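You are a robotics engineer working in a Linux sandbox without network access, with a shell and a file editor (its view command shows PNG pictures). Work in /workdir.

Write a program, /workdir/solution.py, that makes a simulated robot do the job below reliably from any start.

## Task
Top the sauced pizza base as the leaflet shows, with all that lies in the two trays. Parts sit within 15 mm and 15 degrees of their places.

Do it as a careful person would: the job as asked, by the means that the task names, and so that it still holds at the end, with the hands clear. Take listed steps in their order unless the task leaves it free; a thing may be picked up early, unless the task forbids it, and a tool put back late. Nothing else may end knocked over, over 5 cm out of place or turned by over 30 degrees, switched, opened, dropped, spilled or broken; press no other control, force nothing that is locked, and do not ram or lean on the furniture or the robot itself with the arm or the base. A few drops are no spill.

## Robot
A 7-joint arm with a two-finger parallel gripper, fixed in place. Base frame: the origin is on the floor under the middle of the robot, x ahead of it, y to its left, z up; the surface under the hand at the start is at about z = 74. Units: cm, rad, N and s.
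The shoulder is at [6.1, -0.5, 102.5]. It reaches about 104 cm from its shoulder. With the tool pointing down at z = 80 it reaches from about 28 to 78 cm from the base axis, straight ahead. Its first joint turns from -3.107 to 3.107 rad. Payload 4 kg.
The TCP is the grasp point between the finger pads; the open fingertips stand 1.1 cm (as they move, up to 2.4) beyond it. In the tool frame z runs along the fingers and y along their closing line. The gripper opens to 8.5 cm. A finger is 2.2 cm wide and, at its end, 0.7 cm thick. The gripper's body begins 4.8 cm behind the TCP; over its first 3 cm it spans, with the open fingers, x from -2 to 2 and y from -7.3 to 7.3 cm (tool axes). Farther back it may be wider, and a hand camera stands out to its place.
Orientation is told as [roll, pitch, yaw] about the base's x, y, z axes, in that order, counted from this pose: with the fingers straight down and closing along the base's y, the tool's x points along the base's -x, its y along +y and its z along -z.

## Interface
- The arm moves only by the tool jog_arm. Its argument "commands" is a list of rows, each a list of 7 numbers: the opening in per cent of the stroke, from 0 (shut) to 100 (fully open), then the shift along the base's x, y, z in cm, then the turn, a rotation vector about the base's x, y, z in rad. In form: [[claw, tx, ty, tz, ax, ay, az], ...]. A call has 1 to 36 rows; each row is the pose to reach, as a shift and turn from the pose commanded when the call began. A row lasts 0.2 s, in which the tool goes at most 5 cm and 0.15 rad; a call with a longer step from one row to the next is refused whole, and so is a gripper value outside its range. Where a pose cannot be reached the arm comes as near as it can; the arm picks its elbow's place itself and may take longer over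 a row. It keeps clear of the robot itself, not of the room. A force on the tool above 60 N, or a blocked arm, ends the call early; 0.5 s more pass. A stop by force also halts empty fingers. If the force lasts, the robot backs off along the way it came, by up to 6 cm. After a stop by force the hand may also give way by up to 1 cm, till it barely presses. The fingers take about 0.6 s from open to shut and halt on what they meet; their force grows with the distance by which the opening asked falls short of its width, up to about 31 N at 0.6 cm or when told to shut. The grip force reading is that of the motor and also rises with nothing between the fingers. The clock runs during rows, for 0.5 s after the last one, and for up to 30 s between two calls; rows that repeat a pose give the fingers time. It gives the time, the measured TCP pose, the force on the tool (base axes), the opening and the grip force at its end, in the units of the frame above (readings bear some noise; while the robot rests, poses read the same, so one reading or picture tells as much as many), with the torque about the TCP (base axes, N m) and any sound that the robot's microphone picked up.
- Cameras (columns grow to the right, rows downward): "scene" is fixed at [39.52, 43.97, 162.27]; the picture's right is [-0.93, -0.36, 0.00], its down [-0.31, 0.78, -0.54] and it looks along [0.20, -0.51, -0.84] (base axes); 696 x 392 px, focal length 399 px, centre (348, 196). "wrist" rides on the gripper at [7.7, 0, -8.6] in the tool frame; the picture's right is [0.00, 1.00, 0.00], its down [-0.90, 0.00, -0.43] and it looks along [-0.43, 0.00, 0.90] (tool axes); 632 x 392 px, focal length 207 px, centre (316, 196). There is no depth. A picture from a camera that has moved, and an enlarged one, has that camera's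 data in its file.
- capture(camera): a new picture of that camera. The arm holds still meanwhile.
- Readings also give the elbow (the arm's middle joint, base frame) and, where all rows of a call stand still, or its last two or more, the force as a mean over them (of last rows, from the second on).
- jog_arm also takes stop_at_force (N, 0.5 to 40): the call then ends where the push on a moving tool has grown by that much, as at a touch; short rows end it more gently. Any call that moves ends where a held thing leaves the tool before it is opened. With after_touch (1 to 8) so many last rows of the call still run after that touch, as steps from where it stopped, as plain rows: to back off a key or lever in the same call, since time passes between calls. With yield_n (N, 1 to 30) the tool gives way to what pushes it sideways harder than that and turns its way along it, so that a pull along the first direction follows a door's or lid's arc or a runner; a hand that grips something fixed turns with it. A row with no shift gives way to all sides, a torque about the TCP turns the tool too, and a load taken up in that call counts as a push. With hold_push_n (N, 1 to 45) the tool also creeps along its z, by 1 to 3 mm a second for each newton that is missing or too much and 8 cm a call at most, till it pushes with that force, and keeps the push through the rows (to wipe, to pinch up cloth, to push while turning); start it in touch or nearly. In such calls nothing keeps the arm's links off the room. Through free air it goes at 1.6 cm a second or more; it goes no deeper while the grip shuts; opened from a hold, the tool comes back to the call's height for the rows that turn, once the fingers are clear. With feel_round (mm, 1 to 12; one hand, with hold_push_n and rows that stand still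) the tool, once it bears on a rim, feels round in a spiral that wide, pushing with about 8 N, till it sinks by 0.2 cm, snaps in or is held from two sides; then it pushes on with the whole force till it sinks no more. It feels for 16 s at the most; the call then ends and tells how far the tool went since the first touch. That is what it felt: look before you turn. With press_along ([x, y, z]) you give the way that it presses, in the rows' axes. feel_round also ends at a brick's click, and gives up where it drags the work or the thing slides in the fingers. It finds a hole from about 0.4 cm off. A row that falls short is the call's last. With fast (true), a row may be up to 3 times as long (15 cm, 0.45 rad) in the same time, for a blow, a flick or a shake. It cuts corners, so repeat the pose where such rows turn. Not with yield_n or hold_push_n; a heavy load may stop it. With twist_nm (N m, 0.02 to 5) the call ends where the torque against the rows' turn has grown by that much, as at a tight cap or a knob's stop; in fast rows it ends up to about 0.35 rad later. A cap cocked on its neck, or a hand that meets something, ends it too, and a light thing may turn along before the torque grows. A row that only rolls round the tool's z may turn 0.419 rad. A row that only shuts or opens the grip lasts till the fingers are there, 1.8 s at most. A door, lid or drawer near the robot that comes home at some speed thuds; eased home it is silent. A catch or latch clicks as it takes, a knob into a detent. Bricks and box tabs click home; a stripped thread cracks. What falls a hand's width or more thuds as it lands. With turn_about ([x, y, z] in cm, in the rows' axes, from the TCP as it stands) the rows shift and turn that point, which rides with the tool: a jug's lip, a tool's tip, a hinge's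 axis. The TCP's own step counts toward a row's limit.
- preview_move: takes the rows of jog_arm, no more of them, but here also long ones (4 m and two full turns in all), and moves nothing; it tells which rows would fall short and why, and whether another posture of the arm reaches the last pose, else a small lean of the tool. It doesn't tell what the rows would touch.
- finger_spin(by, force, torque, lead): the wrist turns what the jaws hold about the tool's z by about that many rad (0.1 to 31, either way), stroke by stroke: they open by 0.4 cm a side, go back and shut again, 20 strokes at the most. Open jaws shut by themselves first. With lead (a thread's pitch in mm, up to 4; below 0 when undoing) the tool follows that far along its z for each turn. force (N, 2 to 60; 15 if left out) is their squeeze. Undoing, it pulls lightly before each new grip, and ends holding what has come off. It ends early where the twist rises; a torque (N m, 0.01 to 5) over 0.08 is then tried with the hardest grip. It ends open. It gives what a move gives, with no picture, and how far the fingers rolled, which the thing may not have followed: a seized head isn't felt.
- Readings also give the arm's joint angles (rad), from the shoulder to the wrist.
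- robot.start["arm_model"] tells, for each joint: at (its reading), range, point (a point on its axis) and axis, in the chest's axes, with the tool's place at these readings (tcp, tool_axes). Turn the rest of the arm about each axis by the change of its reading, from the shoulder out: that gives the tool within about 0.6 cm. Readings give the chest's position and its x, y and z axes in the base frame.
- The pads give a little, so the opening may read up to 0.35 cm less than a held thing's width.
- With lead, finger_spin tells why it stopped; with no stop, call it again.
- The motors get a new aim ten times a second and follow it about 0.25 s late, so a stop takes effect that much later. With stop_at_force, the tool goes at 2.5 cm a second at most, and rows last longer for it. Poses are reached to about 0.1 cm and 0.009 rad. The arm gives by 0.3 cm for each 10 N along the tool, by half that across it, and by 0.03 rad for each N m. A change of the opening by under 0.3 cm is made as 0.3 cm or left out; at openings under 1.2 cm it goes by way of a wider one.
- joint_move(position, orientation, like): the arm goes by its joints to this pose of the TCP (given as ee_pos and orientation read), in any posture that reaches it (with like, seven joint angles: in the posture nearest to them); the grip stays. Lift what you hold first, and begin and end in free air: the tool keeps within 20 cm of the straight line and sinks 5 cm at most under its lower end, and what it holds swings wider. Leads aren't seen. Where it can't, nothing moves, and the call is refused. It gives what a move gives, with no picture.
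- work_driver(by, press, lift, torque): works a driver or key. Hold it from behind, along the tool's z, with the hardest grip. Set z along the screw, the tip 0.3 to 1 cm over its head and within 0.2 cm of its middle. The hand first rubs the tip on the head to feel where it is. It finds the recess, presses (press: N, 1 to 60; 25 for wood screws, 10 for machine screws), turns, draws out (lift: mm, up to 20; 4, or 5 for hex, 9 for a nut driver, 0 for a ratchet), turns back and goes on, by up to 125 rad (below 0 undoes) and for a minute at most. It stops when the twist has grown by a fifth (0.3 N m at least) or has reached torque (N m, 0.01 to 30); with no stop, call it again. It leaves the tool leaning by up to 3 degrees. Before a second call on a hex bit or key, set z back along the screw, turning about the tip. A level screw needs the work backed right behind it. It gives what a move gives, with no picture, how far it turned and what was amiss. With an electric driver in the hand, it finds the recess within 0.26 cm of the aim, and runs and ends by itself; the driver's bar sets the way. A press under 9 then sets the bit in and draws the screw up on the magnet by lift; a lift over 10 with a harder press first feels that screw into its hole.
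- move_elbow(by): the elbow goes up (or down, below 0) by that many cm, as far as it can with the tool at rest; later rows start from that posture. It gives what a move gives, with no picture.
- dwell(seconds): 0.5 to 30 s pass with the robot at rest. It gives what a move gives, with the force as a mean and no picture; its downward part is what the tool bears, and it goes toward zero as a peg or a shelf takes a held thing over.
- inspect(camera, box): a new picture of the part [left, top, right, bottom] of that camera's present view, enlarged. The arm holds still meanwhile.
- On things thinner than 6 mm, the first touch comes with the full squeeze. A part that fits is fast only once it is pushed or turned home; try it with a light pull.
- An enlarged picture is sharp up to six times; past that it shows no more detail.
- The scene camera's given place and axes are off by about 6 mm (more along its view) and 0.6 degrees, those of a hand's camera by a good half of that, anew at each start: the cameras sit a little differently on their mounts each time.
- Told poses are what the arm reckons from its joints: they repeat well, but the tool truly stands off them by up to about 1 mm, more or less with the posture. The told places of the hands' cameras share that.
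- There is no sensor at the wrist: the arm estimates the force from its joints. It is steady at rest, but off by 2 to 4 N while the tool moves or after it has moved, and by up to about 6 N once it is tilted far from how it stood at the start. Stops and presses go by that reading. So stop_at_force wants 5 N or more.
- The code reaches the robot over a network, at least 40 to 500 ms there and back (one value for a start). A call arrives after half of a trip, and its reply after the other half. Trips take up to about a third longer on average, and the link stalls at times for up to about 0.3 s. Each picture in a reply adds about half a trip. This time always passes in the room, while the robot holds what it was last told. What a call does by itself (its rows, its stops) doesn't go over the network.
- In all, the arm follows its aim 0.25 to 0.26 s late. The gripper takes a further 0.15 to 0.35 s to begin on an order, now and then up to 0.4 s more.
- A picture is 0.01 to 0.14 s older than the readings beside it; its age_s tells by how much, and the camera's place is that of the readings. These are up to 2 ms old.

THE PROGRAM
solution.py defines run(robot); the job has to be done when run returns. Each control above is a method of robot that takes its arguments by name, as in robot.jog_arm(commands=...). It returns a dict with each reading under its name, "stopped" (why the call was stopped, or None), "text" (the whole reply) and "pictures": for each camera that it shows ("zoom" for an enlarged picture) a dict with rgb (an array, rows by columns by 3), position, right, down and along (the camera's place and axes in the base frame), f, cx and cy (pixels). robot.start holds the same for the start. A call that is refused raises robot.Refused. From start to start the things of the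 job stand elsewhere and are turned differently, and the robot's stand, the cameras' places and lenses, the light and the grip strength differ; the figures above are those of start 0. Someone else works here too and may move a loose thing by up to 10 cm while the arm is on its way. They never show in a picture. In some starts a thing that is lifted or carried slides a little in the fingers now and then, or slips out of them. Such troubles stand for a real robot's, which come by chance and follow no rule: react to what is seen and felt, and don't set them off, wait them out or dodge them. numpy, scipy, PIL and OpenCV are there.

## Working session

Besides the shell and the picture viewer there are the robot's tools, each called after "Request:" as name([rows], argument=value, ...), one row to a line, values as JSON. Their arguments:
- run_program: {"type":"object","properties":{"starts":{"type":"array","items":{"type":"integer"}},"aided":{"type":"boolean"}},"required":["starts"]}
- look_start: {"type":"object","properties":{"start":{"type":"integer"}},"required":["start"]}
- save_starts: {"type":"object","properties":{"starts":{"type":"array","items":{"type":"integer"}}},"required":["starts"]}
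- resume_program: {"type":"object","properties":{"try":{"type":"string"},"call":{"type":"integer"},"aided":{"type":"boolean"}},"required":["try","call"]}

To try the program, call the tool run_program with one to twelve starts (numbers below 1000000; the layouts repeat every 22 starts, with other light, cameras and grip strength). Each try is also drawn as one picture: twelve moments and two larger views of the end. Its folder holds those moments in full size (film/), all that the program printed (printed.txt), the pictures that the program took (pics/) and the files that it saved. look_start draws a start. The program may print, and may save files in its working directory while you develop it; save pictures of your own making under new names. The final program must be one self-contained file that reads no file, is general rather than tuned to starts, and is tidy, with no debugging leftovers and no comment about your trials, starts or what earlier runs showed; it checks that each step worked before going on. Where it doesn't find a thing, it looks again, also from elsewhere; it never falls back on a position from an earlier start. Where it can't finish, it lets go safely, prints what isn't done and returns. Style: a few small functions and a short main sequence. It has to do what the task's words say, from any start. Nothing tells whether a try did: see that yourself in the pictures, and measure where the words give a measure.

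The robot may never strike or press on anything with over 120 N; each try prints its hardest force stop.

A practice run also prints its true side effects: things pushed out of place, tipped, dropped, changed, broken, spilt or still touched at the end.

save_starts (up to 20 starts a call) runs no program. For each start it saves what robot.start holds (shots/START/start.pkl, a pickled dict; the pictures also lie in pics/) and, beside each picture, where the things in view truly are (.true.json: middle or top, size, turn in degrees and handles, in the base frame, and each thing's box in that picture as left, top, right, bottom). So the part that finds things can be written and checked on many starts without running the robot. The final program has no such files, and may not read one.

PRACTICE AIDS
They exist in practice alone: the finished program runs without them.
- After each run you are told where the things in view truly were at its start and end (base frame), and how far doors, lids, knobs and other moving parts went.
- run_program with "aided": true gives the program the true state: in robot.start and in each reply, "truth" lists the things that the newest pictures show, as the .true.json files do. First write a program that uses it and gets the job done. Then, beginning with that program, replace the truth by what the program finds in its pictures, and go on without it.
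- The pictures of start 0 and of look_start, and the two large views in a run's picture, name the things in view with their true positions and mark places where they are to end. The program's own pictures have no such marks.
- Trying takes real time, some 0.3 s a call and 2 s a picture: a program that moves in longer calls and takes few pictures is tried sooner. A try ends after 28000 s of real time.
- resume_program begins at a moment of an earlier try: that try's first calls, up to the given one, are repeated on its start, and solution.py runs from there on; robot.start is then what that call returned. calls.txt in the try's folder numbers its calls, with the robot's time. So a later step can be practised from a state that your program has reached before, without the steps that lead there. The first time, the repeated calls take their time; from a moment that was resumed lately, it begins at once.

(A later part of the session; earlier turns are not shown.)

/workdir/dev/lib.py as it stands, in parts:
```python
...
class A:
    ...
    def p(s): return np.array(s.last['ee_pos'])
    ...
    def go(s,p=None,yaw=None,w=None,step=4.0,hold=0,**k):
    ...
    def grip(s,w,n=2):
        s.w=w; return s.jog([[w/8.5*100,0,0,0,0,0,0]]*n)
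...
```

Request:
run_program(starts=[0,1,2], aided=true)

```text
start 0: the program ran to its end; ended at 626 s after 379 calls; force stops 0; side effects: none; picture: runs/006_start0/film.png
truly, at the start (base frame, cm): thick tomato slice middle [54.6, 18.2, 76.3], turned -90.0 degrees; thick tomato slice middle [54.6, 26.8, 76.3], turned -67.0 degrees; thick tomato slice middle [63.0, 18.2, 76.3], turned -44.0 degrees; thick tomato slice middle [63.0, 26.8, 76.3], turned -21.0 degrees; thick tomato slice middle [71.4, 18.2, 76.3], turned 2.0 degrees; mozzarella slice middle [55.0, -24.1, 76.4], turned -90.0 degrees; mozzarella slice middle [55.0, -30.5, 76.4], turned -90.0 degrees; mozzarella slice middle [55.0, -36.9, 76.4], turned -90.0 degrees; mozzarella slice middle [63.0, -24.1, 76.4], turned -90.0 degrees; mozzarella slice middle [63.0, -30.5, 76.4], turned -90.0 degrees; sausage ball middle [63.0, -36.9, 77.1], turned -90.0 degrees; sausage ball middle [71.0, -24.1, 77.1], turned -20.0 degrees; sausage ball middle [71.0, -30.5, 77.1], turned 50.0 degrees; sausage ball middle [71.0, -36.9, 77.1], turned 120.0 degrees; olive half middle [71.4, 26.8, 76.4], turned -90.0 degrees; sauced pizza base middle [63.0, -4.0, 76.5], turned -90.0 degrees
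truly, at the end (base frame, cm): thick tomato slice middle [55.8, -4.0, 77.0], turned -90.0 degrees; thick tomato slice middle [63.0, 3.2, 77.0], turned -66.0 degrees; thick tomato slice middle [63.0, -4.0, 77.0], turned -45.0 degrees; thick tomato slice middle [62.9, -11.2, 77.0], turned -21.0 degrees; thick tomato slice middle [70.2, -4.0, 77.0], turned 2.0 degrees; mozzarella slice middle [63.1, -11.3, 78.1], turned -91.0 degrees; mozzarella slice middle [55.0, -30.5, 76.4], turned -90.0 degrees; mozzarella slice middle [55.0, -36.9, 76.4], turned -90.0 degrees; mozzarella slice middle [63.0, -4.1, 78.1], turned -89.0 degrees; mozzarella slice middle [63.0, 3.3, 78.1], turned -94.0 degrees; sausage ball middle [57.4, -9.6, 77.8], turned -91.0 degrees; sausage ball middle [68.5, 1.5, 77.8], turned -22.0 degrees; sausage ball middle [57.3, 1.7, 77.8], turned 51.0 degrees; sausage ball middle [71.0, -36.9, 77.1], turned 120.0 degrees; olive half middle [63.1, -4.0, 79.3], turned -90.0 degrees; sauced pizza base middle [63.0, -4.0, 76.5], turned -90.0 degrees
6.4] tilt 0 foot 75.8 pizza [63. -4.]
moz (3.28, 0.1, None) lift 3.28 0.1 [ 0. -0. -4.] 0 None | LOST mozzarell [55.0, -24.0, 76.4] tilt 0 foot 75.8 pizza [63. -4.]
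moz (3.28, 0.0, None) lift 3.28 0.0 [ 0.  0. -4.] 0 None | LOST mozzarell [55.0, -24.0, 76.4] tilt 0 foot 75.8 pizza [63. -4.]
moz (3.28, 0.0, None) lift 3.28 0.1 [ 0. -0. -4.] 0 None | LOST mozzarell [55.0, -24.0, 76.4] tilt 0 foot 75.8 pizza [63. -4.]
moz (3.28, 0.1, None) lift 3.28 0.1 [ 0. -0. -4.] 0 None | LOST mozzarell [55.0, -24.0, 76.4] tilt 0 foot 75.8 pizza [63. -4.]
moz (3.28, 0.0, None) lift 3.28 0.0 [-0.   0.1 -4. ] 0 None | LOST mozzarell [55.0, -23.9, 76.4] tilt 0 foot 75.8 pizza [63. -4.]
moz (3.28, 0.1, None) lift 3.28 0.1 [-0.  -0.1 -4. ] 0 None | LOST mozzarell [55.0, -23.9, 76.4] tilt 0 foot 75.8 pizza [63. -4.]
moz (3.28, 0.1, None) lift 3.28 0.0 [ 0.   0.1 -4.1] 0 None | LOST mozzarell [55.0, -23.8, 76.4] tilt 0 foot 75.8 pizza [63. -4.]
moz (3.4, 2.8, None) lift 3.4 3.0 [ 0.  -0.  -0.1] 0 None | carry 3.4 2.8 [ 0.  -0.  -0.1] 1 None |  ok mozzarell [63.1, -11.3, 78.1] tilt 0 foot 77.5 [ 0.1 -0.1]
MOVED before pre [ 63.  -30.5  76.4] mozzarell [64.9, -25.7, 76.4] tilt 0 foot 75.8
moz (3.44, 3.8, None) lift 3.44 3.8 [0.1 0.  0.1] 0 None | carry 3.44 3.2 [0. 0. 0.] 0 None |  ok mozzarell [63.0, 3.3, 78.1] tilt 0 foot 77.5 [0.  0.1]
sau (2.8, 0.8, 'L') lift 2.84 1.0 [ 0.  0. -0.] 0 None | carry 2.84 0.9 [ 0.1  0.2 -0.1] 1 None |  ok sausage b [68.5, 1.5, 77.8] tilt 0 foot 76.5 [-0.2 -0.2]
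sau (2.92, 5.2, None) lift 2.92 5.4 [ 0.   0.1 -0. ] 1 None | carry 2.92 6.1 [ 0.   0.  -0.1] 0 None |  ok sausage b [57.3, 1.7, 77.8] tilt 0 foot 76.5 [-0.  0.]
sau (2.72, 0.2, None) lift 2.72 0.0 [ 1.  -1.6 -4.5] 0 None | LOST sausage b [71.0, -36.9, 77.1] tilt 0 foot 75.8 pizza [63. -4.]
sau (2.72, 0.1, None) lift 2.72 0.0 [ 0.9 -1.6 -4.4] 0 None | LOST sausage b [71.0, -36.9, 77.1] tilt 0 foot 75.8 pizza [63. -4.]
sau (2.72, 0.1, None) lift 2.72 0.0 [ 1.  -1.5 -4.1] 0 None | LOST sausage b [71.0, -36.9, 77.1] tilt 0 foot 75.8 pizza [63. -4.]
sau (2.72, 0.0, None) lift 2.72 0.0 [ 1.  -1.6 -4.1] 0 None | LOST sausage b [71.0, -36.9, 77.1] tilt 0 foot 75.8 pizza [63. -4.]
sau (2.96, 3.5, None) lift 2.96 4.1 [ 0.   0.1 -0. ] 0 None | carry 2.96 3.7 [ 0.   0.1 -0.1] 0 None |  ok sausage b [57.4, -9.6, 77.8] tilt 0 foot 76.5 [0.1 0.1]
oli (2.0, 3.4, None) lift 2.0 2.9 [-0.1  0.  -0.1] 0 None | carry 2.0 2.9 [-0.1  0.  -0.1] 0 None |  ok olive hal [63.1, -4.0, 79.3] tilt 0 foot 78.7 [0.1 0. ]

start 1: the program ran to its end; ended at 345 s after 301 calls; force stops 0; side effects: none; picture: runs/006_start1/film.png
truly, at the start (base frame, cm): thick tomato slice middle [49.6, 33.2, 76.3], turned -90.0 degrees; thick tomato slice middle [49.6, 41.8, 76.3], turned -67.0 degrees; thick tomato slice middle [58.0, 33.2, 76.3], turned -44.0 degrees; thick tomato slice middle [58.0, 41.8, 76.3], turned -21.0 degrees; thick tomato slice middle [66.4, 33.2, 76.3], turned 2.0 degrees; mozzarella slice middle [50.0, -9.1, 76.4], turned -90.0 degrees; mozzarella slice middle [50.0, -15.5, 76.4], turned -90.0 degrees; mozzarella slice middle [50.0, -21.9, 76.4], turned -90.0 degrees; mozzarella slice middle [58.0, -9.1, 76.4], turned -90.0 degrees; mozzarella slice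 middle [58.0, -15.5, 76.4], turned -90.0 degrees; sausage ball middle [58.0, -21.9, 77.1], turned -90.0 degrees; sausage ball middle [66.0, -9.1, 77.1], turned -20.0 degrees; sausage ball middle [66.0, -15.5, 77.1], turned 50.0 degrees; sausage ball middle [66.0, -21.9, 77.1], turned 120.0 degrees; olive half middle [66.4, 41.8, 76.4], turned -90.0 degrees; topping tray middle [58.0, 37.5, 76.0], turned -90.0 degrees
truly, at the end (base frame, cm): thick tomato slice middle [50.8, 11.1, 77.0], turned -90.0 degrees; thick tomato slice middle [58.0, 18.4, 77.0], turned -66.0 degrees; thick tomato slice middle [58.0, 11.0, 77.0], turned -45.0 degrees; thick tomato slice middle [58.0, 3.9, 77.0], turned -20.0 degrees; thick tomato slice middle [65.2, 11.0, 77.0], turned 2.0 degrees; mozzarella slice middle [50.9, 11.0, 78.1], turned -90.0 degrees; mozzarella slice middle [57.9, 3.7, 78.1], turned -90.0 degrees; mozzarella slice middle [57.9, 18.2, 78.1], turned -90.0 degrees; mozzarella slice middle [58.0, 11.2, 78.1], turned -90.0 degrees; mozzarella slice middle [65.2, 10.9, 78.1], turned -90.0 degrees; sausage ball middle [52.1, 5.3, 77.8], turned -91.0 degrees; sausage ball middle [63.7, 16.7, 77.8], turned -23.0 degrees; sausage ball middle [52.5, 16.8, 77.8], turned 51.0 degrees; sausage ball middle [63.6, 5.4, 77.8], turned 121.0 degrees; olive half middle [58.1, 10.9, 79.3], turned -90.0 degrees; sauced pizza base middle [58.0, 11.0, 76.5], turned -90.0 degrees
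0 None |  ok thick tom [58.0, 11.0, 77.0] tilt 0 foot 76.5 [0. 0.]
tom (4.79, 1.1, None) lift 4.79 0.8 [ 0.  0. -0.] 1 None | carry 4.79 0.7 [-0.   0.  -0.1] 0 None |  ok thick tom [50.8, 11.1, 77.0] tilt 0 foot 76.5 [0.  0.1]
tom (4.83, 1.3, 'L') lift 4.83 0.8 [0.1 0.  0. ] 0 None | carry 4.83 0.7 [0.  0.1 0.1] 0 None |  ok thick tom [65.2, 11.0, 77.0] tilt 0 foot 76.5 [0. 0.]
MOVED before pre [58.  41.8 76.3] thick tom [49.6, 41.8, 76.3] tilt 0 foot 75.8
tom (4.73, 1.6, None) lift 4.73 1.7 [-0.1 -0.1 -0. ] 1 None | carry 4.73 0.2 [ 0.  -0.1  0. ] 0 None |  ok thick tom [58.0, 3.9, 77.0] tilt 0 foot 76.5 [0.  0.1]
tom (4.76, 1.4, None) lift 4.73 1.2 [-0. -0.  0.] 0 None | carry 4.73 1.4 [-0.1 -0.1  0. ] 0 None |  ok thick tom [58.0, 18.3, 77.0] tilt 0 foot 76.5 [0.  0.1]
moz (3.43, 2.9, None) lift 3.43 2.6 [-0.   0.   0.1] 0 None | carry 3.43 2.6 [0.  0.  0.1] 0 None |  ok mozzarell [58.0, 11.2, 78.1] tilt 0 foot 77.5 [0.  0.2]
moz (3.43, 3.1, None) lift 3.43 2.7 [0.  0.  0.1] 0 None | carry 3.43 2.9 [0.  0.  0.1] 0 None |  ok mozzarell [50.9, 11.0, 78.1] tilt 0 foot 77.5 [0.1 0. ]
moz (3.43, 3.3, None) lift 3.43 2.9 [0.1 0.  0.1] 0 None | carry 3.43 3.5 [0.1 0.1 0.1] 1 None |  ok mozzarell [65.2, 10.9, 78.1] tilt 0 foot 77.5 [ 0.  -0.1]
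moz (3.4, 2.8, None) lift 3.4 2.8 [ 0.  -0.  -0.1] 1 None | carry 3.4 2.7 [ 0.  -0.  -0.1] 1 None |  ok mozzarell [57.9, 3.7, 78.1] tilt 0 foot 77.5 [-0.1 -0.1]
moz (3.4, 3.0, None) lift 3.4 2.6 [ 0. -0.  0.] 1 None | carry 3.4 3.5 [-0.  0. -0.] 1 None |  ok mozzarell [57.9, 18.2, 78.1] tilt 0 foot 77.5 [-0.1  0. ]
sau (2.92, 2.8, None) lift 2.92 2.6 [0. 0. 0.] 0 None | carry 2.92 3.2 [-0.  0.  0.] 1 None |  ok sausage b [63.7, 16.7, 77.8] tilt 0 foot 76.5 [0. 0.]
sau (2.96, 3.6, None) lift 2.96 4.0 [ 0. -0. -0.] 0 None | carry 2.96 3.6 [ 0. -0. -0.] 0 None |  ok sausage b [52.5, 16.8, 77.8] tilt 0 foot 76.5 [0.2 0.1]
sau (2.96, 3.3, None) lift 2.96 3.8 [0.1 0.1 0. ] 1 None | carry 2.96 3.3 [0.1 0.1 0. ] 1 None |  ok sausage b [63.6, 5.4, 77.8] tilt 0 foot 76.5 [-0.1  0.1]
sau (2.99, 5.0, 'L') lift 2.96 3.3 [ 0.1 -0.   0. ] 0 None | carry 2.96 3.5 [ 0.1  0.  -0.1] 1 None |  ok sausage b [52.1, 5.3, 77.8] tilt 0 foot 76.5 [-0.2 -0. ]
oli (1.87, 0.2, None) lift 1.87 0.0 [ 0.2  0.  -2.6] 0 None | LOST olive hal [66.4, 41.7, 76.4] tilt 0 foot 75.8 pizza [58. 11.]
oli (2.01, 3.1, None) lift 2.01 3.5 [ 0.1 -0.  -0.5] 0 None | carry 2.01 3.2 [ 0.1  0.1 -0.5] 0 None |  ok olive hal [58.1, 10.9, 79.3] tilt 0 foot 78.7 [ 0.1 -0.1]

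start 2: the program ran to its end; ended at 390 s after 350 calls; force stops 0; side effects: none; picture: runs/006_start2/film.png
truly, at the start (base frame, cm): thick tomato slice middle [49.6, 18.2, 76.3], turned -90.0 degrees; thick tomato slice middle [49.6, 26.8, 76.3], turned -67.0 degrees; thick tomato slice middle [58.0, 18.2, 76.3], turned -44.0 degrees; thick tomato slice middle [58.0, 26.8, 76.3], turned -21.0 degrees; thick tomato slice middle [66.4, 18.2, 76.3], turned 2.0 degrees; mozzarella slice middle [50.0, -24.1, 76.4], turned -90.0 degrees; mozzarella slice middle [50.0, -30.5, 76.4], turned -90.0 degrees; mozzarella slice middle [50.0, -36.9, 76.4], turned -90.0 degrees; mozzarella slice middle [58.0, -24.1, 76.4], turned -90.0 degrees; mozzarella slice middle [58.0, -30.5, 76.4], turned -90.0 degrees; sausage ball middle [58.0, -36.9, 77.1], turned -90.0 degrees; sausage ball middle [66.0, -24.1, 77.1], turned -20.0 degrees; sausage ball middle [66.0, -30.5, 77.1], turned 50.0 degrees; sausage ball middle [66.0, -36.9, 77.1], turned 120.0 degrees; olive half middle [66.4, 26.8, 76.4], turned -90.0 degrees; sauced pizza base middle [58.0, -4.0, 76.5], turned -90.0 degrees
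truly, at the end (base frame, cm): thick tomato slice middle [50.8, -4.0, 77.0], turned -90.0 degrees; thick tomato slice middle [57.9, 3.2, 77.0], turned -63.0 degrees; thick tomato slice middle [57.9, -4.0, 77.0], turned -45.0 degrees; thick tomato slice middle [58.1, -11.2, 77.0], turned -21.0 degrees; thick tomato slice middle [65.2, -3.9, 77.0], turned 2.0 degrees; mozzarella slice middle [50.9, -4.0, 78.1], turned -90.0 degrees; mozzarella slice middle [58.1, -11.3, 78.1], turned -90.0 degrees; mozzarella slice middle [58.0, 3.1, 78.1], turned -90.0 degrees; mozzarella slice middle [58.1, -4.1, 78.1], turned -90.0 degrees; mozzarella slice middle [65.3, -3.9, 78.1], turned -90.0 degrees; sausage ball middle [52.4, -9.6, 77.8], turned -92.0 degrees; sausage ball middle [63.7, 1.6, 77.8], turned -22.0 degrees; sausage ball middle [52.1, 1.5, 77.8], turned 50.0 degrees; sausage ball middle [63.8, -9.9, 77.8], turned 120.0 degrees; olive half middle [66.4, 26.8, 76.4], turned -90.0 degrees; sauced pizza base middle [58.0, -4.0, 76.5], turned -90.0 degrees
76.3] tilt 0 foot 75.8 pizza [58. -4.]
tom (4.83, 0.1, 'L') lift 4.79 0.0 [ 0.1 -0.  -2.8] 0 None | LOST thick tom [49.7, 26.8, 76.3] tilt 0 foot 75.8 pizza [58. -4.]
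tom (4.83, 0.7, 'L') lift 4.83 0.9 [ 0. -0.  0.] 1 None | carry 4.83 1.1 [-0.   0.1 -0. ] 0 None |  ok thick tom [57.9, 3.2, 77.0] tilt 0 foot 76.5 [-0.1  0. ]
moz (3.04, 15.2, None) lift 3.27 0.1 [ 0.   0.  -1.4] 0 stopped in row 2: the held thing left the too | carry 3.27 0.0 [ -0.  -20.1  -4. ] 0 None | LOST mozzarell [58.0, -24.1, 76.4] tilt 0 foot 75.8 pizza [58. -4.]
moz (3.27, 0.2, None) lift 3.27 0.2 [0.  0.  0.1] 1 None | carry 3.27 0.4 [ 0.  -0.   0.1] 0 None |  ok mozzarell [58.1, -4.1, 78.1] tilt 0 foot 77.5 [ 0.1 -0.1]
moz (3.46, 2.5, None) lift 3.46 2.7 [0.1 0.  0. ] 1 None | carry 3.46 3.1 [ 0.  -0.   0.1] 1 None |  ok mozzarell [50.9, -4.0, 78.1] tilt 0 foot 77.5 [0.1 0. ]
moz (3.5, 2.6, None) lift 3.5 3.3 [ 0.  -0.   0.1] 0 None | carry 3.5 3.1 [0.  0.  0.1] 0 None |  ok mozzarell [65.3, -3.9, 78.1] tilt 0 foot 77.5 [0.1 0.1]
moz (3.5, 2.2, None) lift 3.5 2.5 [ 0. -0.  0.] 1 None | carry 3.5 2.7 [0.  0.  0.1] 0 None |  ok mozzarell [58.1, -11.3, 78.1] tilt 0 foot 77.5 [ 0.1 -0.1]
moz (3.46, 2.2, None) lift 3.46 1.8 [-0.   0.  -0.1] 0 None | carry 3.46 1.9 [ 0.   0.1 -0. ] 0 None |  ok mozzarell [58.0, 3.1, 78.1] tilt 0 foot 77.5 [ 0.  -0.1]
sau (2.93, 3.1, None) lift 2.93 3.8 [ 0.  -0.1 -0.1] 1 None | carry 2.93 3.7 [ 0.  -0.  -0.1] 0 None |  ok sausage b [63.7, 1.6, 77.8] tilt 0 foot 76.5 [ 0.  -0.1]
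sau (2.96, 3.5, None) lift 2.96 3.3 [ 0.  0. -0.] 0 None | carry 2.96 3.7 [-0.1  0.   0. ] 0 None |  ok sausage b [52.1, 1.5, 77.8] tilt 0 foot 76.5 [-0.2 -0.2]
sau (3.0, 3.2, None) lift 3.0 3.2 [ 0.   0.1 -0. ] 0 None | carry 3.0 2.9 [ 0.   0.1 -0. ] 0 None |  ok sausage b [63.8, -9.9, 77.8] tilt 0 foot 76.5 [ 0.1 -0.2]
sau (2.93, 3.5, None) lift 2.93 3.7 [0. 0. 0.] 0 None | carry 2.93 3.8 [ 0. -0. -0.] 0 None |  ok sausage b [52.4, -9.6, 77.8] tilt 0 foot 76.5 [0.1 0.1]
oli (1.82, 0.2, None) lift 1.82 0.0 [ 1.2  3.8 -8. ] 0 None | LOST olive hal [66.4, 26.8, 76.4] tilt 0 foot 75.8 pizza [58. -4.]
oli (1.82, 0.1, None) lift 1.82 0.0 [ 1.3  3.6 -8.1] 0 None | LOST olive hal [66.4, 26.8, 76.4] tilt 0 foot 75.8 pizza [58. -4.]
oli (1.98, 0.0, None) lift 1.98 0.1 [ 1.2  3.8 -8. ] 0 None | LOST olive hal [66.4, 26.8, 76.4] tilt 0 foot 75.8 pizza [58. -4.]
oli (1.98, 0.1, None) lift 1.98 0.1 [ 1.1  3.8 -7.9] 0 None | LOST olive hal [66.4, 26.8, 76.4] tilt 0 foot 75.8 pizza [58. -4.]
```

```bash
cd /workdir; cut -c1-210 runs/006_start0/printed.txt | head -12; echo; cut -c1-200 runs/006_start2/printed.txt | head -9; python3 - <<'E'
import pickle,numpy as np
for s in (0,2):
    L=pickle.load(open(f'runs/006_start{s}/log.pkl','rb'))
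    print(len(L))
    for l in L:
        if l['tag'] in('hover','pre') and l['ee'][0]>60 and abs(l['ee'][1])>26 and (s==0 and l['ee'][1]<-33 or s==2 and l['ee'][1]>20): print(l['tag'],l['ee'],l['ori'])
E
```

```text
tom (4.76, 1.5, None) lift 4.76 1.4 [ 0.1  0.1 -0.1] 0 None | carry 4.76 1.3 [-0.   0.  -0.1] 0 None |  ok thick tom [63.0, -4.0, 77.0] tilt 0 foot 76.5 [0. 0.]
tom (4.8, 1.1, None) lift 4.8 0.7 [-0.  0. -0.] 0 None | carry 4.8 0.2 [ 0.   0.1 -0. ] 0 None |  ok thick tom [55.8, -4.0, 77.0] tilt 0 foot 76.5 [0. 0.]
tom (4.72, 2.6, None) lift 4.72 2.0 [ 0.   0.1 -0. ] 0 None | carry 4.72 1.3 [0.1 0.1 0. ] 0 None |  ok thick tom [70.2, -4.0, 77.0] tilt 0 foot 76.5 [0. 0.]
tom (4.72, 1.6, None) lift 4.72 1.5 [ 0.  0. -0.] 0 None | carry 4.72 1.3 [ 0.1 -0.1 -0.1] 0 None |  ok thick tom [62.9, -11.2, 77.0] tilt 0 foot 76.5 [-0.1  0. ]
tom (4.72, 1.3, None) lift 4.72 0.6 [-0.   0.1 -0.1] 0 None | carry 4.72 1.3 [ 0.  -0.  -0.1] 0 None |  ok thick tom [63.0, 3.2, 77.0] tilt 0 foot 76.5 [0. 0.]
moz (3.4, 5.3, None) lift 3.4 5.1 [ 0.   0.1 -0. ] 1 None | carry 3.4 5.5 [0.  0.1 0.1] 1 None |  ok mozzarell [63.0, -4.1, 78.1] tilt 0 foot 77.5 [ 0.  -0.1]
moz (3.28, 0.0, 'L') lift 3.28 0.0 [ 0.   0.1 -4. ] 0 None | LOST mozzarell [55.0, -24.0, 76.4] tilt 0 foot 75.8 pizza [63. -4.]
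moz (3.28, 0.1, None) lift 3.28 0.1 [ 0. -0. -4.] 0 None | LOST mozzarell [55.0, -24.0, 76.4] tilt 0 foot 75.8 pizza [63. -4.]
moz (3.28, 0.0, None) lift 3.28 0.0 [ 0.  0. -4.] 0 None | LOST mozzarell [55.0, -24.0, 76.4] tilt 0 foot 75.8 pizza [63. -4.]
moz (3.28, 0.0, None) lift 3.28 0.1 [ 0. -0. -4.] 0 None | LOST mozzarell [55.0, -24.0, 76.4] tilt 0 foot 75.8 pizza [63. -4.]
moz (3.28, 0.1, None) lift 3.28 0.1 [ 0. -0. -4.] 0 None | LOST mozzarell [55.0, -24.0, 76.4] tilt 0 foot 75.8 pizza [63. -4.]
moz (3.28, 0.0, None) lift 3.28 0.0 [-0.   0.1 -4. ] 0 None | LOST mozzarell [55.0, -23.9, 76.4] tilt 0 foot 75.8 pizza [63. -4.]

tom (4.75, 1.5, None) lift 4.75 0.9 [-0.  -0.1  0. ] 0 None | carry 4.75 1.8 [-0. -0.  0.] 0 None |  ok thick tom [57.9, -4.0, 77.0] tilt 0 foot 76.5 [-0.1  0. ]
tom (4.79, 1.1, None) lift 4.79 0.9 [-0.1  0.   0. ] 0 None | carry 4.79 1.0 [-0. -0.  0.] 0 None |  ok thick tom [50.8, -4.0, 77.0] tilt 0 foot 76.5 [0. 0.]
tom (4.79, 0.9, None) lift 4.79 1.2 [-0.  -0.1  0. ] 0 None | carry 4.79 0.6 [0. 0. 0.] 0 None |  ok thick tom [65.2, -3.9, 77.0] tilt 0 foot 76.5 [0.  0.1]
tom (4.79, 0.8, None) lift 4.79 0.7 [ 0.  0. -0.] 1 None | carry 4.79 0.7 [ 0. -0.  0.] 0 None |  ok thick tom [58.1, -11.2, 77.0] tilt 0 foot 76.5 [0.1 0. ]
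tom (4.86, 0.7, 'L') lift 4.79 0.1 [ 0.1  0.1 -2.8] 0 None | LOST thick tom [49.7, 26.8, 76.3] tilt 0 foot 75.8 pizza [58. -4.]
tom (4.83, 0.1, 'L') lift 4.79 0.0 [ 0.1 -0.  -2.8] 0 None | LOST thick tom [49.7, 26.8, 76.3] tilt 0 foot 75.8 pizza [58. -4.]
tom (4.83, 0.7, 'L') lift 4.83 0.9 [ 0. -0.  0.] 1 None | carry 4.83 1.1 [-0.   0.1 -0. ] 0 None |  ok thick tom [57.9, 3.2, 77.0] tilt 0 foot 76.5 [-0.1  0. ]
moz (3.04, 15.2, None) lift 3.27 0.1 [ 0.   0.  -1.4] 0 stopped in row 2: the held thing left the too | carry 3.27 0.0 [ -0.  -20.1  -4. ] 0 None | LOST mozzarell [58.0, -24.1, 76.4] tilt 0 foot 75.8 
moz (3.27, 0.2, None) lift 3.27 0.2 [0.  0.  0.1] 1 None | carry 3.27 0.4 [ 0.  -0.   0.1] 0 None |  ok mozzarell [58.1, -4.1, 78.1] tilt 0 foot 77.5 [ 0.1 -0.1]
153
hover [ 69.75 -33.63  87.05] [0.007, 0.004, -2.434]
pre [ 69.9  -34.52  85.24] [0.014, 0.003, -2.41]
hover [ 69.75 -33.6   87.07] [0.007, 0.003, -2.431]
pre [ 69.93 -34.48  85.22] [0.012, 0.005, -2.412]
hover [ 69.66 -33.63  87.1 ] [0.005, 0.0, -2.433]
pre [ 69.84 -34.42  85.26] [0.012, -0.002, -2.409]
hover [ 69.66 -33.53  87.12] [0.005, -0.005, -2.428]
pre [ 69.87 -34.36  85.26] [0.009, 0.002, -2.408]
hover [ 62.96 -36.97  85.87] [-0.002, -0.003, 2.361]
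pre [ 63.02 -36.85  81.34] [0.002, 0.002, 2.353]
140
```

```bash
cd /workdir; python3 - <<'E'
import pickle,numpy as np
L=pickle.load(open(f'runs/006_start2/log.pkl','rb'))
for l in L[-14:-6]: print(l['tag'],l['ee'],l['ori'])
E
cat dev/lib.py > solution.py; cat >> solution.py <<'E'
def run(robot):
    a=A(robot)
    a.go([50,0,100],np.pi)
    for st in (0.31,0.4,0.6,1.0,1.7):
      for n in (1,3):
        out=[]
        for k in range(8):
            a.grip(5.5,1); a.grip(3.3+st,1); w0=a.last['gripper_width']; t0=a.last['time_s']
            a.grip(3.3,n); w1=a.last['gripper_width']; t1=a.last['time_s']
            r=robot.dwell(seconds=0.5)
            out.append('%.2f>%.2f>%.2f(%.1f)'%(w0,w1,r['gripper_width'],t1-t0))
        print(st,n,' '.join(out))
E
```

```text
pre [64.97 23.13 86.84] [-0.004, 0.004, 3.141]
lift [65.11 23.2  86.5 ] [-0.002, 0.004, 3.133]
lost [65.2  22.97 87.48] [-0.003, 0.003, 3.124]
pizza [54.04 -3.99 98.02] [-0.005, 0.004, 3.14]
hover [64.86 22.96 87.46] [-0.002, -0.002, 3.142]
pre [64.96 23.02 87.15] [-0.002, -0.002, 3.142]
lift [65.23 23.04 86.45] [-0.005, 0.006, 3.124]
lost [65.14 22.9  88.35] [-0.005, 0.006, 3.124]
```

Request:
run_program(starts=[2])

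```text
start 2: the program ran to its end; ended at 386 s after 321 calls; force stops 0; side effects: none; picture: runs/007_start2/film.png
truly, at the start (base frame, cm): thick tomato slice middle [49.6, 18.2, 76.3], turned -90.0 degrees; thick tomato slice middle [49.6, 26.8, 76.3], turned -67.0 degrees; thick tomato slice middle [58.0, 18.2, 76.3], turned -44.0 degrees; thick tomato slice middle [58.0, 26.8, 76.3], turned -21.0 degrees; thick tomato slice middle [66.4, 18.2, 76.3], turned 2.0 degrees; mozzarella slice middle [50.0, -24.1, 76.4], turned -90.0 degrees; mozzarella slice middle [50.0, -30.5, 76.4], turned -90.0 degrees; mozzarella slice middle [50.0, -36.9, 76.4], turned -90.0 degrees; mozzarella slice middle [58.0, -24.1, 76.4], turned -90.0 degrees; mozzarella slice middle [58.0, -30.5, 76.4], turned -90.0 degrees; sausage ball middle [58.0, -36.9, 77.1], turned -90.0 degrees; sausage ball middle [66.0, -24.1, 77.1], turned -20.0 degrees; sausage ball middle [66.0, -30.5, 77.1], turned 50.0 degrees; sausage ball middle [66.0, -36.9, 77.1], turned 120.0 degrees; olive half middle [66.4, 26.8, 76.4], turned -90.0 degrees; sauced pizza base middle [58.0, -4.0, 76.5], turned -90.0 degrees
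truly, at the end (base frame, cm): thick tomato slice middle [49.6, 18.2, 76.3], turned -90.0 degrees; thick tomato slice middle [49.6, 26.8, 76.3], turned -67.0 degrees; thick tomato slice middle [58.0, 18.2, 76.3], turned -44.0 degrees; thick tomato slice middle [58.0, 26.8, 76.3], turned -21.0 degrees; thick tomato slice middle [66.4, 18.2, 76.3], turned 2.0 degrees; mozzarella slice middle [50.0, -24.1, 76.4], turned -90.0 degrees; mozzarella slice middle [50.0, -30.5, 76.4], turned -90.0 degrees; mozzarella slice middle [50.0, -36.9, 76.4], turned -90.0 degrees; mozzarella slice middle [58.0, -24.1, 76.4], turned -90.0 degrees; mozzarella slice middle [58.0, -30.5, 76.4], turned -90.0 degrees; sausage ball middle [58.0, -36.9, 77.1], turned -90.0 degrees; sausage ball middle [66.0, -24.1, 77.1], turned -20.0 degrees; sausage ball middle [66.0, -30.5, 77.1], turned 50.0 degrees; sausage ball middle [66.0, -36.9, 77.1], turned 120.0 degrees; olive half middle [66.4, 26.8, 76.4], turned -90.0 degrees; sauced pizza base middle [58.0, -4.0, 76.5], turned -90.0 degrees
0.31 1 3.61>3.31>3.31(1.3) 3.61>3.31>3.31(1.3) 3.61>3.31>3.31(1.3) 3.61>3.31>3.31(1.3) 3.61>3.31>3.31(1.2) 3.61>3.31>3.31(1.3) 3.61>3.31>3.31(1.3) 3.61>3.27>3.27(1.4)
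0.31 3 3.61>3.27>3.27(1.2) 3.61>3.27>3.27(1.2) 3.61>3.27>3.27(1.1) 3.61>3.27>3.27(1.1) 3.61>3.27>3.27(1.2) 3.61>3.27>3.27(1.2) 3.61>3.27>3.27(1.2) 3.61>3.27>3.27(1.2)
0.4 1 3.69>3.27>3.27(1.3) 3.69>3.27>3.27(1.3) 3.69>3.27>3.27(1.3) 3.69>3.27>3.27(1.3) 3.69>3.27>3.27(1.2) 3.69>3.27>3.27(1.2) 3.69>3.27>3.27(1.2) 3.69>3.27>3.27(1.3)
0.4 3 3.69>3.27>3.27(1.2) 3.69>3.27>3.27(1.2) 3.69>3.27>3.27(1.2) 3.69>3.23>3.23(1.2) 3.65>3.23>3.23(1.1) 3.65>3.23>3.23(1.2) 3.76>3.34>3.34(1.6) 3.76>3.34>3.34(1.4)
0.6 1 3.95>3.34>3.34(1.0) 3.95>3.34>3.34(1.2) 3.95>3.34>3.34(1.2) 3.95>3.34>3.34(1.1) 3.95>3.34>3.34(1.0) 3.95>3.31>3.31(1.2) 3.91>3.31>3.31(1.2) 3.91>3.31>3.31(1.2)
0.6 3 3.91>3.31>3.31(1.6) 3.91>3.31>3.31(1.6) 3.91>3.31>3.31(1.5) 3.91>3.31>3.31(1.5) 3.91>3.31>3.31(1.4) 3.91>3.31>3.31(1.6) 3.91>3.31>3.31(1.6) 3.91>3.31>3.31(1.6)
1.0 1 4.33>3.31>3.31(1.1) 4.33>3.31>3.31(1.1) 4.33>3.31>3.31(1.2) 4.33>3.31>3.31(1.2) 4.33>3.31>3.31(1.2) 4.33>3.31>3.31(1.1) 4.33>3.31>3.31(1.1) 4.33>3.31>3.31(1.0)
1.0 3 4.33>3.31>3.31(1.4) 4.33>3.27>3.27(1.6) 4.29>3.27>3.27(1.6) 4.29>3.27>3.27(1.6) 4.29>3.27>3.27(1.5) 4.29>3.27>3.27(1.6) 4.29>3.27>3.27(1.6) 4.29>3.27>3.27(1.6)
1.7 1 5.02>3.27>3.27(1.2) 5.02>3.27>3.27(1.1) 5.02>3.27>3.27(1.2) 5.02>3.27>3.27(1.1) 4.98>3.27>3.27(1.2) 4.98>3.27>3.27(1.2) 4.98>3.27>3.27(1.1) 4.98>3.27>3.27(1.2)
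1.7 3 4.98>3.27>3.27(1.4) 4.98>3.27>3.27(1.6) 4.98>3.27>3.27(1.6) 4.98>3.27>3.27(1.5) 4.98>3.27>3.27(1.5) 4.98>3.27>3.27(1.6) 5.09>3.23>3.23(1.6) 5.05>3.23>3.23(1.6)
```

View /workdir/runs/006_start2/film.png

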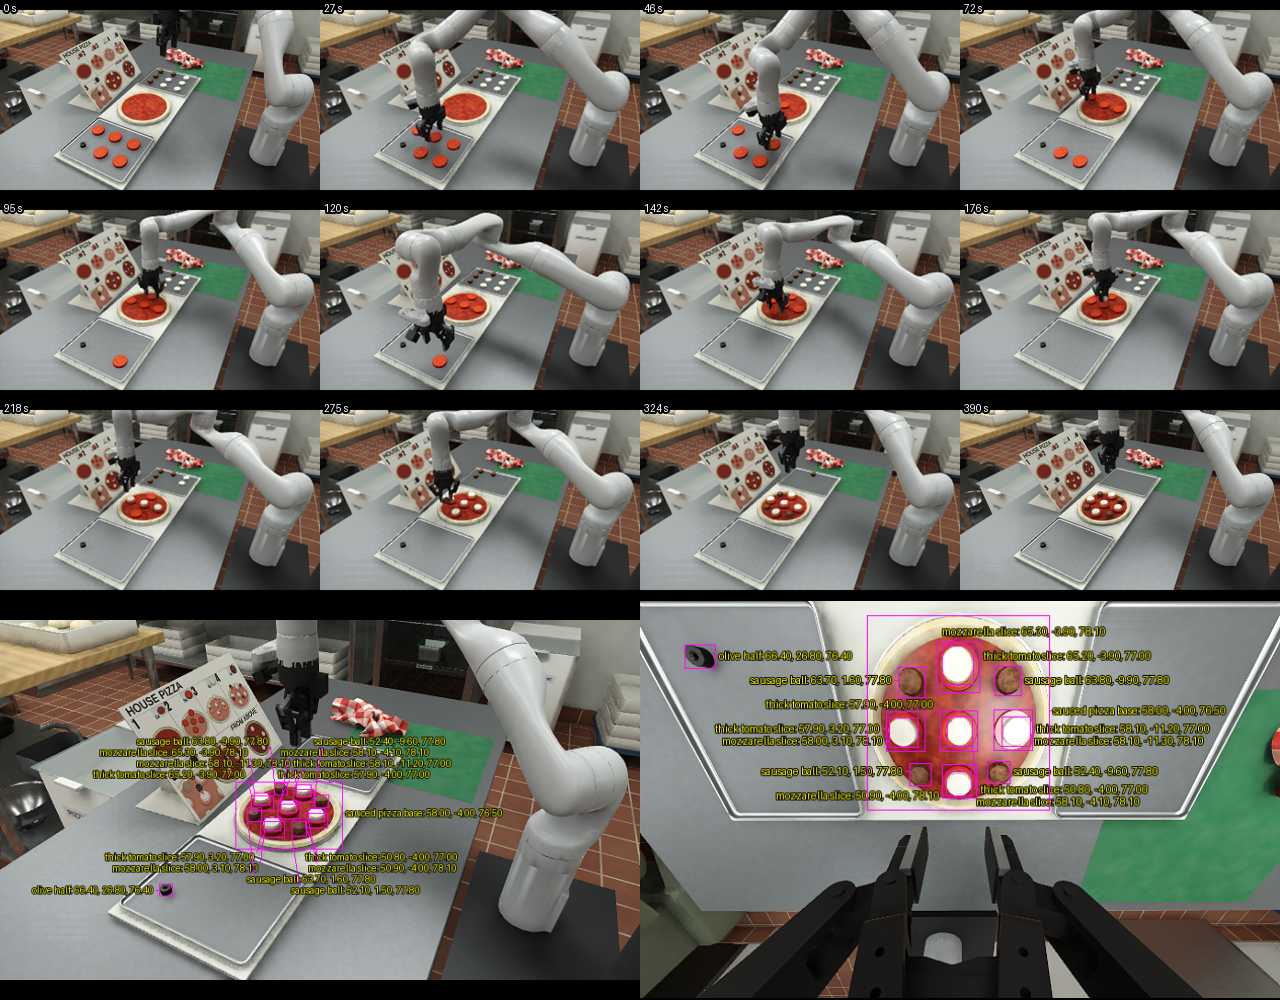

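```bash
cd /workdir; cat dev/lib.py > solution.py; cat >> solution.py <<'E'
def near(a,name,p):
    r=a.r.capture(camera='wrist')
    T=r['truth']; T=T['things'] if isinstance(T,dict) else T
    c=[t for t in T if t['name'].find(name)>=0]
    return sorted(c,key=lambda t:np.linalg.norm(np.array(t['centre'][:2])-p[:2]))
def run(robot):
    a=A(robot)
    a.go([52,0,112],np.pi)
    M=near(a,'mozz',np.array([50,0]))
    pats=[('direct3',[(3.3,3)]),('direct1',[(3.3,1)]),('two',[(3.7,1),(3.3,1)]),('two.35',[(3.75,1),(3.4,1)]),('direct.4',[(3.4,1)])]
    for t,(nm,pat) in zip(M,pats):
        c=np.array(t['centre'])
        a.go([c[0],c[1],84],np.pi,w=5.0); a.go([c[0],c[1],81],np.pi)
        c=np.array(near(a,'mozz',c)[0]['centre']);  a.go([c[0],c[1],81],np.pi)
        a.go([c[0],c[1],78.3],np.pi,step=1)
        out=[]
        for k in range(10):
            for w,n in pat:
                t0=a.last['time_s']; a.grip(w,n)
            l=a.last; r=robot.dwell(seconds=0.5)
            out.append('%.2f/%.1f%s>%.2f/%.1f(%.1f)'%(l['gripper_width'],l['grasp_force'],'L' if l['stopped'] else '',r['gripper_width'],r['grasp_force'],l['time_s']-t0))
            a.grip(5.0,1)
        print(nm,' '.join(out))
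        a.go([c[0],c[1],84],np.pi)
    print(a.last['joint angles'])
    t0=a.last['time_s']
    r=robot.joint_move(position=[54,0,98],orientation=[0,0,3.14159],like=[0,.5,0,1.5,0,1.2,0]); print(r['time_s']-t0,r['joint angles'],r['ee_pos'],r['orientation'])
E
```

```text
(no output)
```

Request:
run_program(starts=[0,2], aided=true)

```text
start 0: the program ran to its end; ended at 325 s after 203 calls; force stops 0; side effects: none; picture: runs/008_start0/film.png
truly, at the start (base frame, cm): thick tomato slice middle [54.6, 18.2, 76.3], turned -90.0 degrees; thick tomato slice middle [54.6, 26.8, 76.3], turned -67.0 degrees; thick tomato slice middle [63.0, 18.2, 76.3], turned -44.0 degrees; thick tomato slice middle [63.0, 26.8, 76.3], turned -21.0 degrees; thick tomato slice middle [71.4, 18.2, 76.3], turned 2.0 degrees; mozzarella slice middle [55.0, -24.1, 76.4], turned -90.0 degrees; mozzarella slice middle [55.0, -30.5, 76.4], turned -90.0 degrees; mozzarella slice middle [55.0, -36.9, 76.4], turned -90.0 degrees; mozzarella slice middle [63.0, -24.1, 76.4], turned -90.0 degrees; mozzarella slice middle [63.0, -30.5, 76.4], turned -90.0 degrees; sausage ball middle [63.0, -36.9, 77.1], turned -90.0 degrees; sausage ball middle [71.0, -24.1, 77.1], turned -20.0 degrees; sausage ball middle [71.0, -30.5, 77.1], turned 50.0 degrees; sausage ball middle [71.0, -36.9, 77.1], turned 120.0 degrees; olive half middle [71.4, 26.8, 76.4], turned -90.0 degrees; sauced pizza base middle [63.0, -4.0, 76.5], turned -90.0 degrees
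truly, at the end (base frame, cm): thick tomato slice middle [54.6, 18.2, 76.3], turned -90.0 degrees; thick tomato slice middle [54.6, 26.8, 76.3], turned -67.0 degrees; thick tomato slice middle [63.0, 18.2, 76.3], turned -44.0 degrees; thick tomato slice middle [63.0, 26.8, 76.3], turned -21.0 degrees; thick tomato slice middle [71.4, 18.2, 76.3], turned 2.0 degrees; mozzarella slice middle [52.6, -22.4, 76.4], turned -96.0 degrees; mozzarella slice middle [55.3, -31.1, 76.4], turned -89.0 degrees; mozzarella slice middle [55.4, -37.4, 76.4], turned -89.0 degrees; mozzarella slice middle [63.2, -24.6, 76.4], turned -89.0 degrees; mozzarella slice middle [63.3, -31.0, 76.4], turned -89.0 degrees; sausage ball middle [63.4, -37.4, 77.1], turned -89.0 degrees; sausage ball middle [71.3, -24.5, 77.1], turned -19.0 degrees; sausage ball middle [71.3, -30.9, 77.1], turned 51.0 degrees; olive half middle [71.4, 26.8, 76.4], turned -90.0 degrees; sauced pizza base middle [63.0, -4.0, 76.5], turned -90.0 degrees; small pizza screen middle [63.0, -4.0, 75.6], turned -90.0 degrees
direct3 3.36/2.3>3.36/2.3(2.1) 3.32/0.1>3.32/0.2(2.1) 3.32/0.0>3.32/0.0(2.0) 3.32/0.0>3.32/0.0(2.0) 3.32/0.0>3.32/0.0(1.8) 3.32/0.1>3.32/0.1(2.0) 3.32/0.1>3.32/0.1(2.0) 3.32/0.1>3.32/0.2(2.0) 3.32/0.1>3.32/0.0(2.0) 3.32/0.1>3.32/0.2(2.0)
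direct1 3.44/3.6>3.44/3.2(1.6) 3.44/3.3>3.44/3.2(1.6) 3.44/2.6>3.44/3.1(1.4) 3.44/3.9>3.44/3.0(1.5) 3.44/2.6>3.44/2.5(1.7) 3.44/2.7>3.44/3.6(1.6) 3.44/3.3>3.44/2.8(1.7) 3.44/2.9>3.44/2.9(1.4) 3.44/3.3>3.44/2.6(1.8) 3.44/3.1>3.44/3.5(1.6)
two 3.44/2.5>3.44/3.4(1.7) 3.36/9.7>3.32/0.0(1.5) 3.32/0.0>3.32/0.0(1.5) 3.32/0.0>3.32/0.0(1.6) 3.32/0.1>3.32/0.0(1.4) 3.32/0.1>3.32/0.0(1.6) 3.32/0.1>3.32/0.1(1.4) 3.32/0.0>3.32/0.0(1.6) 3.32/0.1>3.32/0.1(1.4) 3.32/0.0>3.32/0.1(1.4)
two.35 3.04/15.3>3.44/0.0(1.7) 3.44/0.1>3.44/0.1(1.7) 3.44/0.0>3.44/0.0(1.7) 3.44/0.1>3.44/0.2(1.7) 3.44/0.0>3.44/0.1(1.7) 3.44/0.1>3.44/0.1(1.7) 3.44/0.1>3.44/0.1(1.7) 3.44/0.2>3.44/0.0(1.7) 3.44/0.1>3.44/0.1(1.7) 3.44/0.2>3.44/0.1(1.7)
direct.4 3.64/0.0L>3.36/0.0(2.4) 3.44/0.1>3.44/0.2(1.8) 3.44/0.0>3.44/0.0(1.7) 3.44/0.1>3.44/0.0(1.6) 3.44/0.1>3.44/0.1(1.6) 3.44/0.0>3.44/0.0(1.7) 3.44/0.0>3.44/0.1(1.6) 3.44/0.0>3.44/0.0(1.6) 3.44/0.1>3.44/0.0(1.7) 3.44/0.0>3.44/0.0(1.7)
[-0.606, 0.916, 0.105, 1.086, -0.091, 1.143, 0.709]
3.3999999999999773 [-0.017, 0.457, -0.019, 1.48, 0.005, 1.201, -0.003] [53.99, 0.0, 98.02] [-0.003, 0.004, 3.139]

start 2: the program ran to its end; ended at 240 s after 203 calls; force stops 0; side effects: none; picture: runs/008_start2/film.png
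truly, at the start (base frame, cm): thick tomato slice middle [49.6, 18.2, 76.3], turned -90.0 degrees; thick tomato slice middle [49.6, 26.8, 76.3], turned -67.0 degrees; thick tomato slice middle [58.0, 18.2, 76.3], turned -44.0 degrees; thick tomato slice middle [58.0, 26.8, 76.3], turned -21.0 degrees; thick tomato slice middle [66.4, 18.2, 76.3], turned 2.0 degrees; mozzarella slice middle [50.0, -24.1, 76.4], turned -90.0 degrees; mozzarella slice middle [50.0, -30.5, 76.4], turned -90.0 degrees; mozzarella slice middle [50.0, -36.9, 76.4], turned -90.0 degrees; mozzarella slice middle [58.0, -24.1, 76.4], turned -90.0 degrees; mozzarella slice middle [58.0, -30.5, 76.4], turned -90.0 degrees; sausage ball middle [58.0, -36.9, 77.1], turned -90.0 degrees; sausage ball middle [66.0, -24.1, 77.1], turned -20.0 degrees; sausage ball middle [66.0, -30.5, 77.1], turned 50.0 degrees; sausage ball middle [66.0, -36.9, 77.1], turned 120.0 degrees; olive half middle [66.4, 26.8, 76.4], turned -90.0 degrees; sauced pizza base middle [58.0, -4.0, 76.5], turned -90.0 degrees
truly, at the end (base frame, cm): thick tomato slice middle [49.6, 18.2, 76.3], turned -90.0 degrees; thick tomato slice middle [49.6, 26.8, 76.3], turned -67.0 degrees; thick tomato slice middle [58.0, 18.2, 76.3], turned -44.0 degrees; thick tomato slice middle [58.0, 26.8, 76.3], turned -21.0 degrees; thick tomato slice middle [66.4, 18.2, 76.3], turned 2.0 degrees; mozzarella slice middle [50.0, -24.1, 76.4], turned -90.0 degrees; mozzarella slice middle [50.0, -30.5, 76.4], turned -90.0 degrees; mozzarella slice middle [50.0, -36.9, 76.4], turned -90.0 degrees; mozzarella slice middle [58.0, -24.1, 76.4], turned -90.0 degrees; mozzarella slice middle [58.0, -30.5, 76.4], turned -90.0 degrees; sausage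 ball middle [58.0, -36.9, 77.1], turned -90.0 degrees; sausage ball middle [66.0, -24.1, 77.1], turned -20.0 degrees; sausage ball middle [66.0, -30.5, 77.1], turned 50.0 degrees; sausage ball middle [66.0, -36.9, 77.1], turned 120.0 degrees; olive half middle [66.4, 26.8, 76.4], turned -90.0 degrees; sauced pizza base middle [58.0, -4.0, 76.5], turned -90.0 degrees
direct3 3.50/3.1>3.50/2.6(1.5) 3.50/2.8>3.50/2.0(1.6) 3.31/22.3>3.31/0.0(2.2) 3.31/0.0>3.31/0.1(1.6) 3.31/0.1>3.31/0.2(1.6) 3.31/0.1>3.31/0.1(1.6) 3.31/0.0>3.31/0.0(1.6) 3.31/0.1>3.31/0.0(2.0) 3.31/0.1>3.31/0.0(1.6) 3.31/0.0>3.31/0.1(1.5)
direct1 3.50/2.2>3.50/2.9(1.1) 3.46/3.8>3.46/3.5(1.9) 3.46/3.3>3.50/3.5(1.3) 3.50/2.8>3.50/3.0(1.2) 3.50/2.5>3.50/2.7(1.2) 3.50/2.2>3.50/2.3(1.2) 3.46/3.9>3.46/3.5(2.1) 3.46/3.1>3.46/2.4(1.1) 3.50/3.2>3.50/2.7(1.2) 3.50/2.7>3.50/3.0(1.2)
two 3.50/2.3>3.50/2.8(1.0) 3.50/2.6>3.50/2.4(1.2) 3.50/2.6>3.50/2.6(1.1) 3.50/3.0>3.50/2.9(1.0) 3.50/2.1>3.50/2.3(1.0) 3.50/2.1>3.50/2.4(1.0) 3.50/2.5>3.50/2.4(1.0) 3.50/2.5>3.50/1.9(1.0) 3.50/2.0>3.50/2.1(1.1) 3.50/2.7>3.50/2.2(1.1)
two.35 3.19/16.9>3.38/0.1(1.2) 3.38/0.6>3.38/0.5(1.3) 3.38/0.4>3.38/0.3(1.3) 3.38/0.0>3.38/0.1(1.3) 3.46/0.2>3.46/0.0(1.4) 3.46/0.0>3.46/0.2(1.2) 3.46/0.0>3.46/0.1(1.3) 3.46/0.0>3.46/0.0(1.2) 3.46/0.1>3.46/0.0(1.3) 3.46/0.0>3.46/0.1(1.3)
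direct.4 3.50/2.0>3.50/1.0(1.0) 3.50/2.3>3.50/2.0(1.2) 3.27/19.6>3.34/0.1(1.2) 3.34/0.1>3.34/0.0(1.1) 3.34/0.1>3.34/0.0(1.1) 3.34/0.2>3.34/0.0(1.2) 3.34/0.0>3.34/0.1(1.2) 3.34/0.1>3.34/0.1(1.2) 3.34/0.0>3.34/0.0(1.2) 3.34/0.1>3.34/0.1(1.2)
[2.066, -0.908, 2.471, 1.323, 0.576, 1.108, 0.339]
7.199999999999989 [-0.019, 0.457, -0.026, 1.482, 0.016, 1.199, -0.009] [53.98, -0.0, 97.98] [0.002, 0.003, -3.14]
```

```bash
cd /workdir; cat dev/lib.py > solution.py; cat >> solution.py <<'E'
def near(a,name,p):
    r=a.r.capture(camera='wrist')
    T=r['truth']; T=T['things'] if isinstance(T,dict) else T
    c=[t for t in T if t['name'].find(name)>=0]
    return sorted(c,key=lambda t:np.linalg.norm(np.array(t['centre'][:2])-p[:2]))
def run(robot):
    a=A(robot)
    a.go([52,0,112],np.pi)
    r=robot.capture(camera='wrist'); print([k for k in r], r['text'])
    r=robot.preview_move(commands=[[50,0,0,0,0,0,0]]); print([k for k in r], r['text'])
    r=robot.preview_move(commands=[[50,40,0,0,0,0,0]]); print([k for k in r], r['text'])
    r=robot.inspect(camera='wrist',box=[200,100,400,300]); print([k for k in r], r['text'])
    r=robot.move_elbow(by=5); print([k for k in r], r['text'][-200:])
E
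```

```text
(no output)
```

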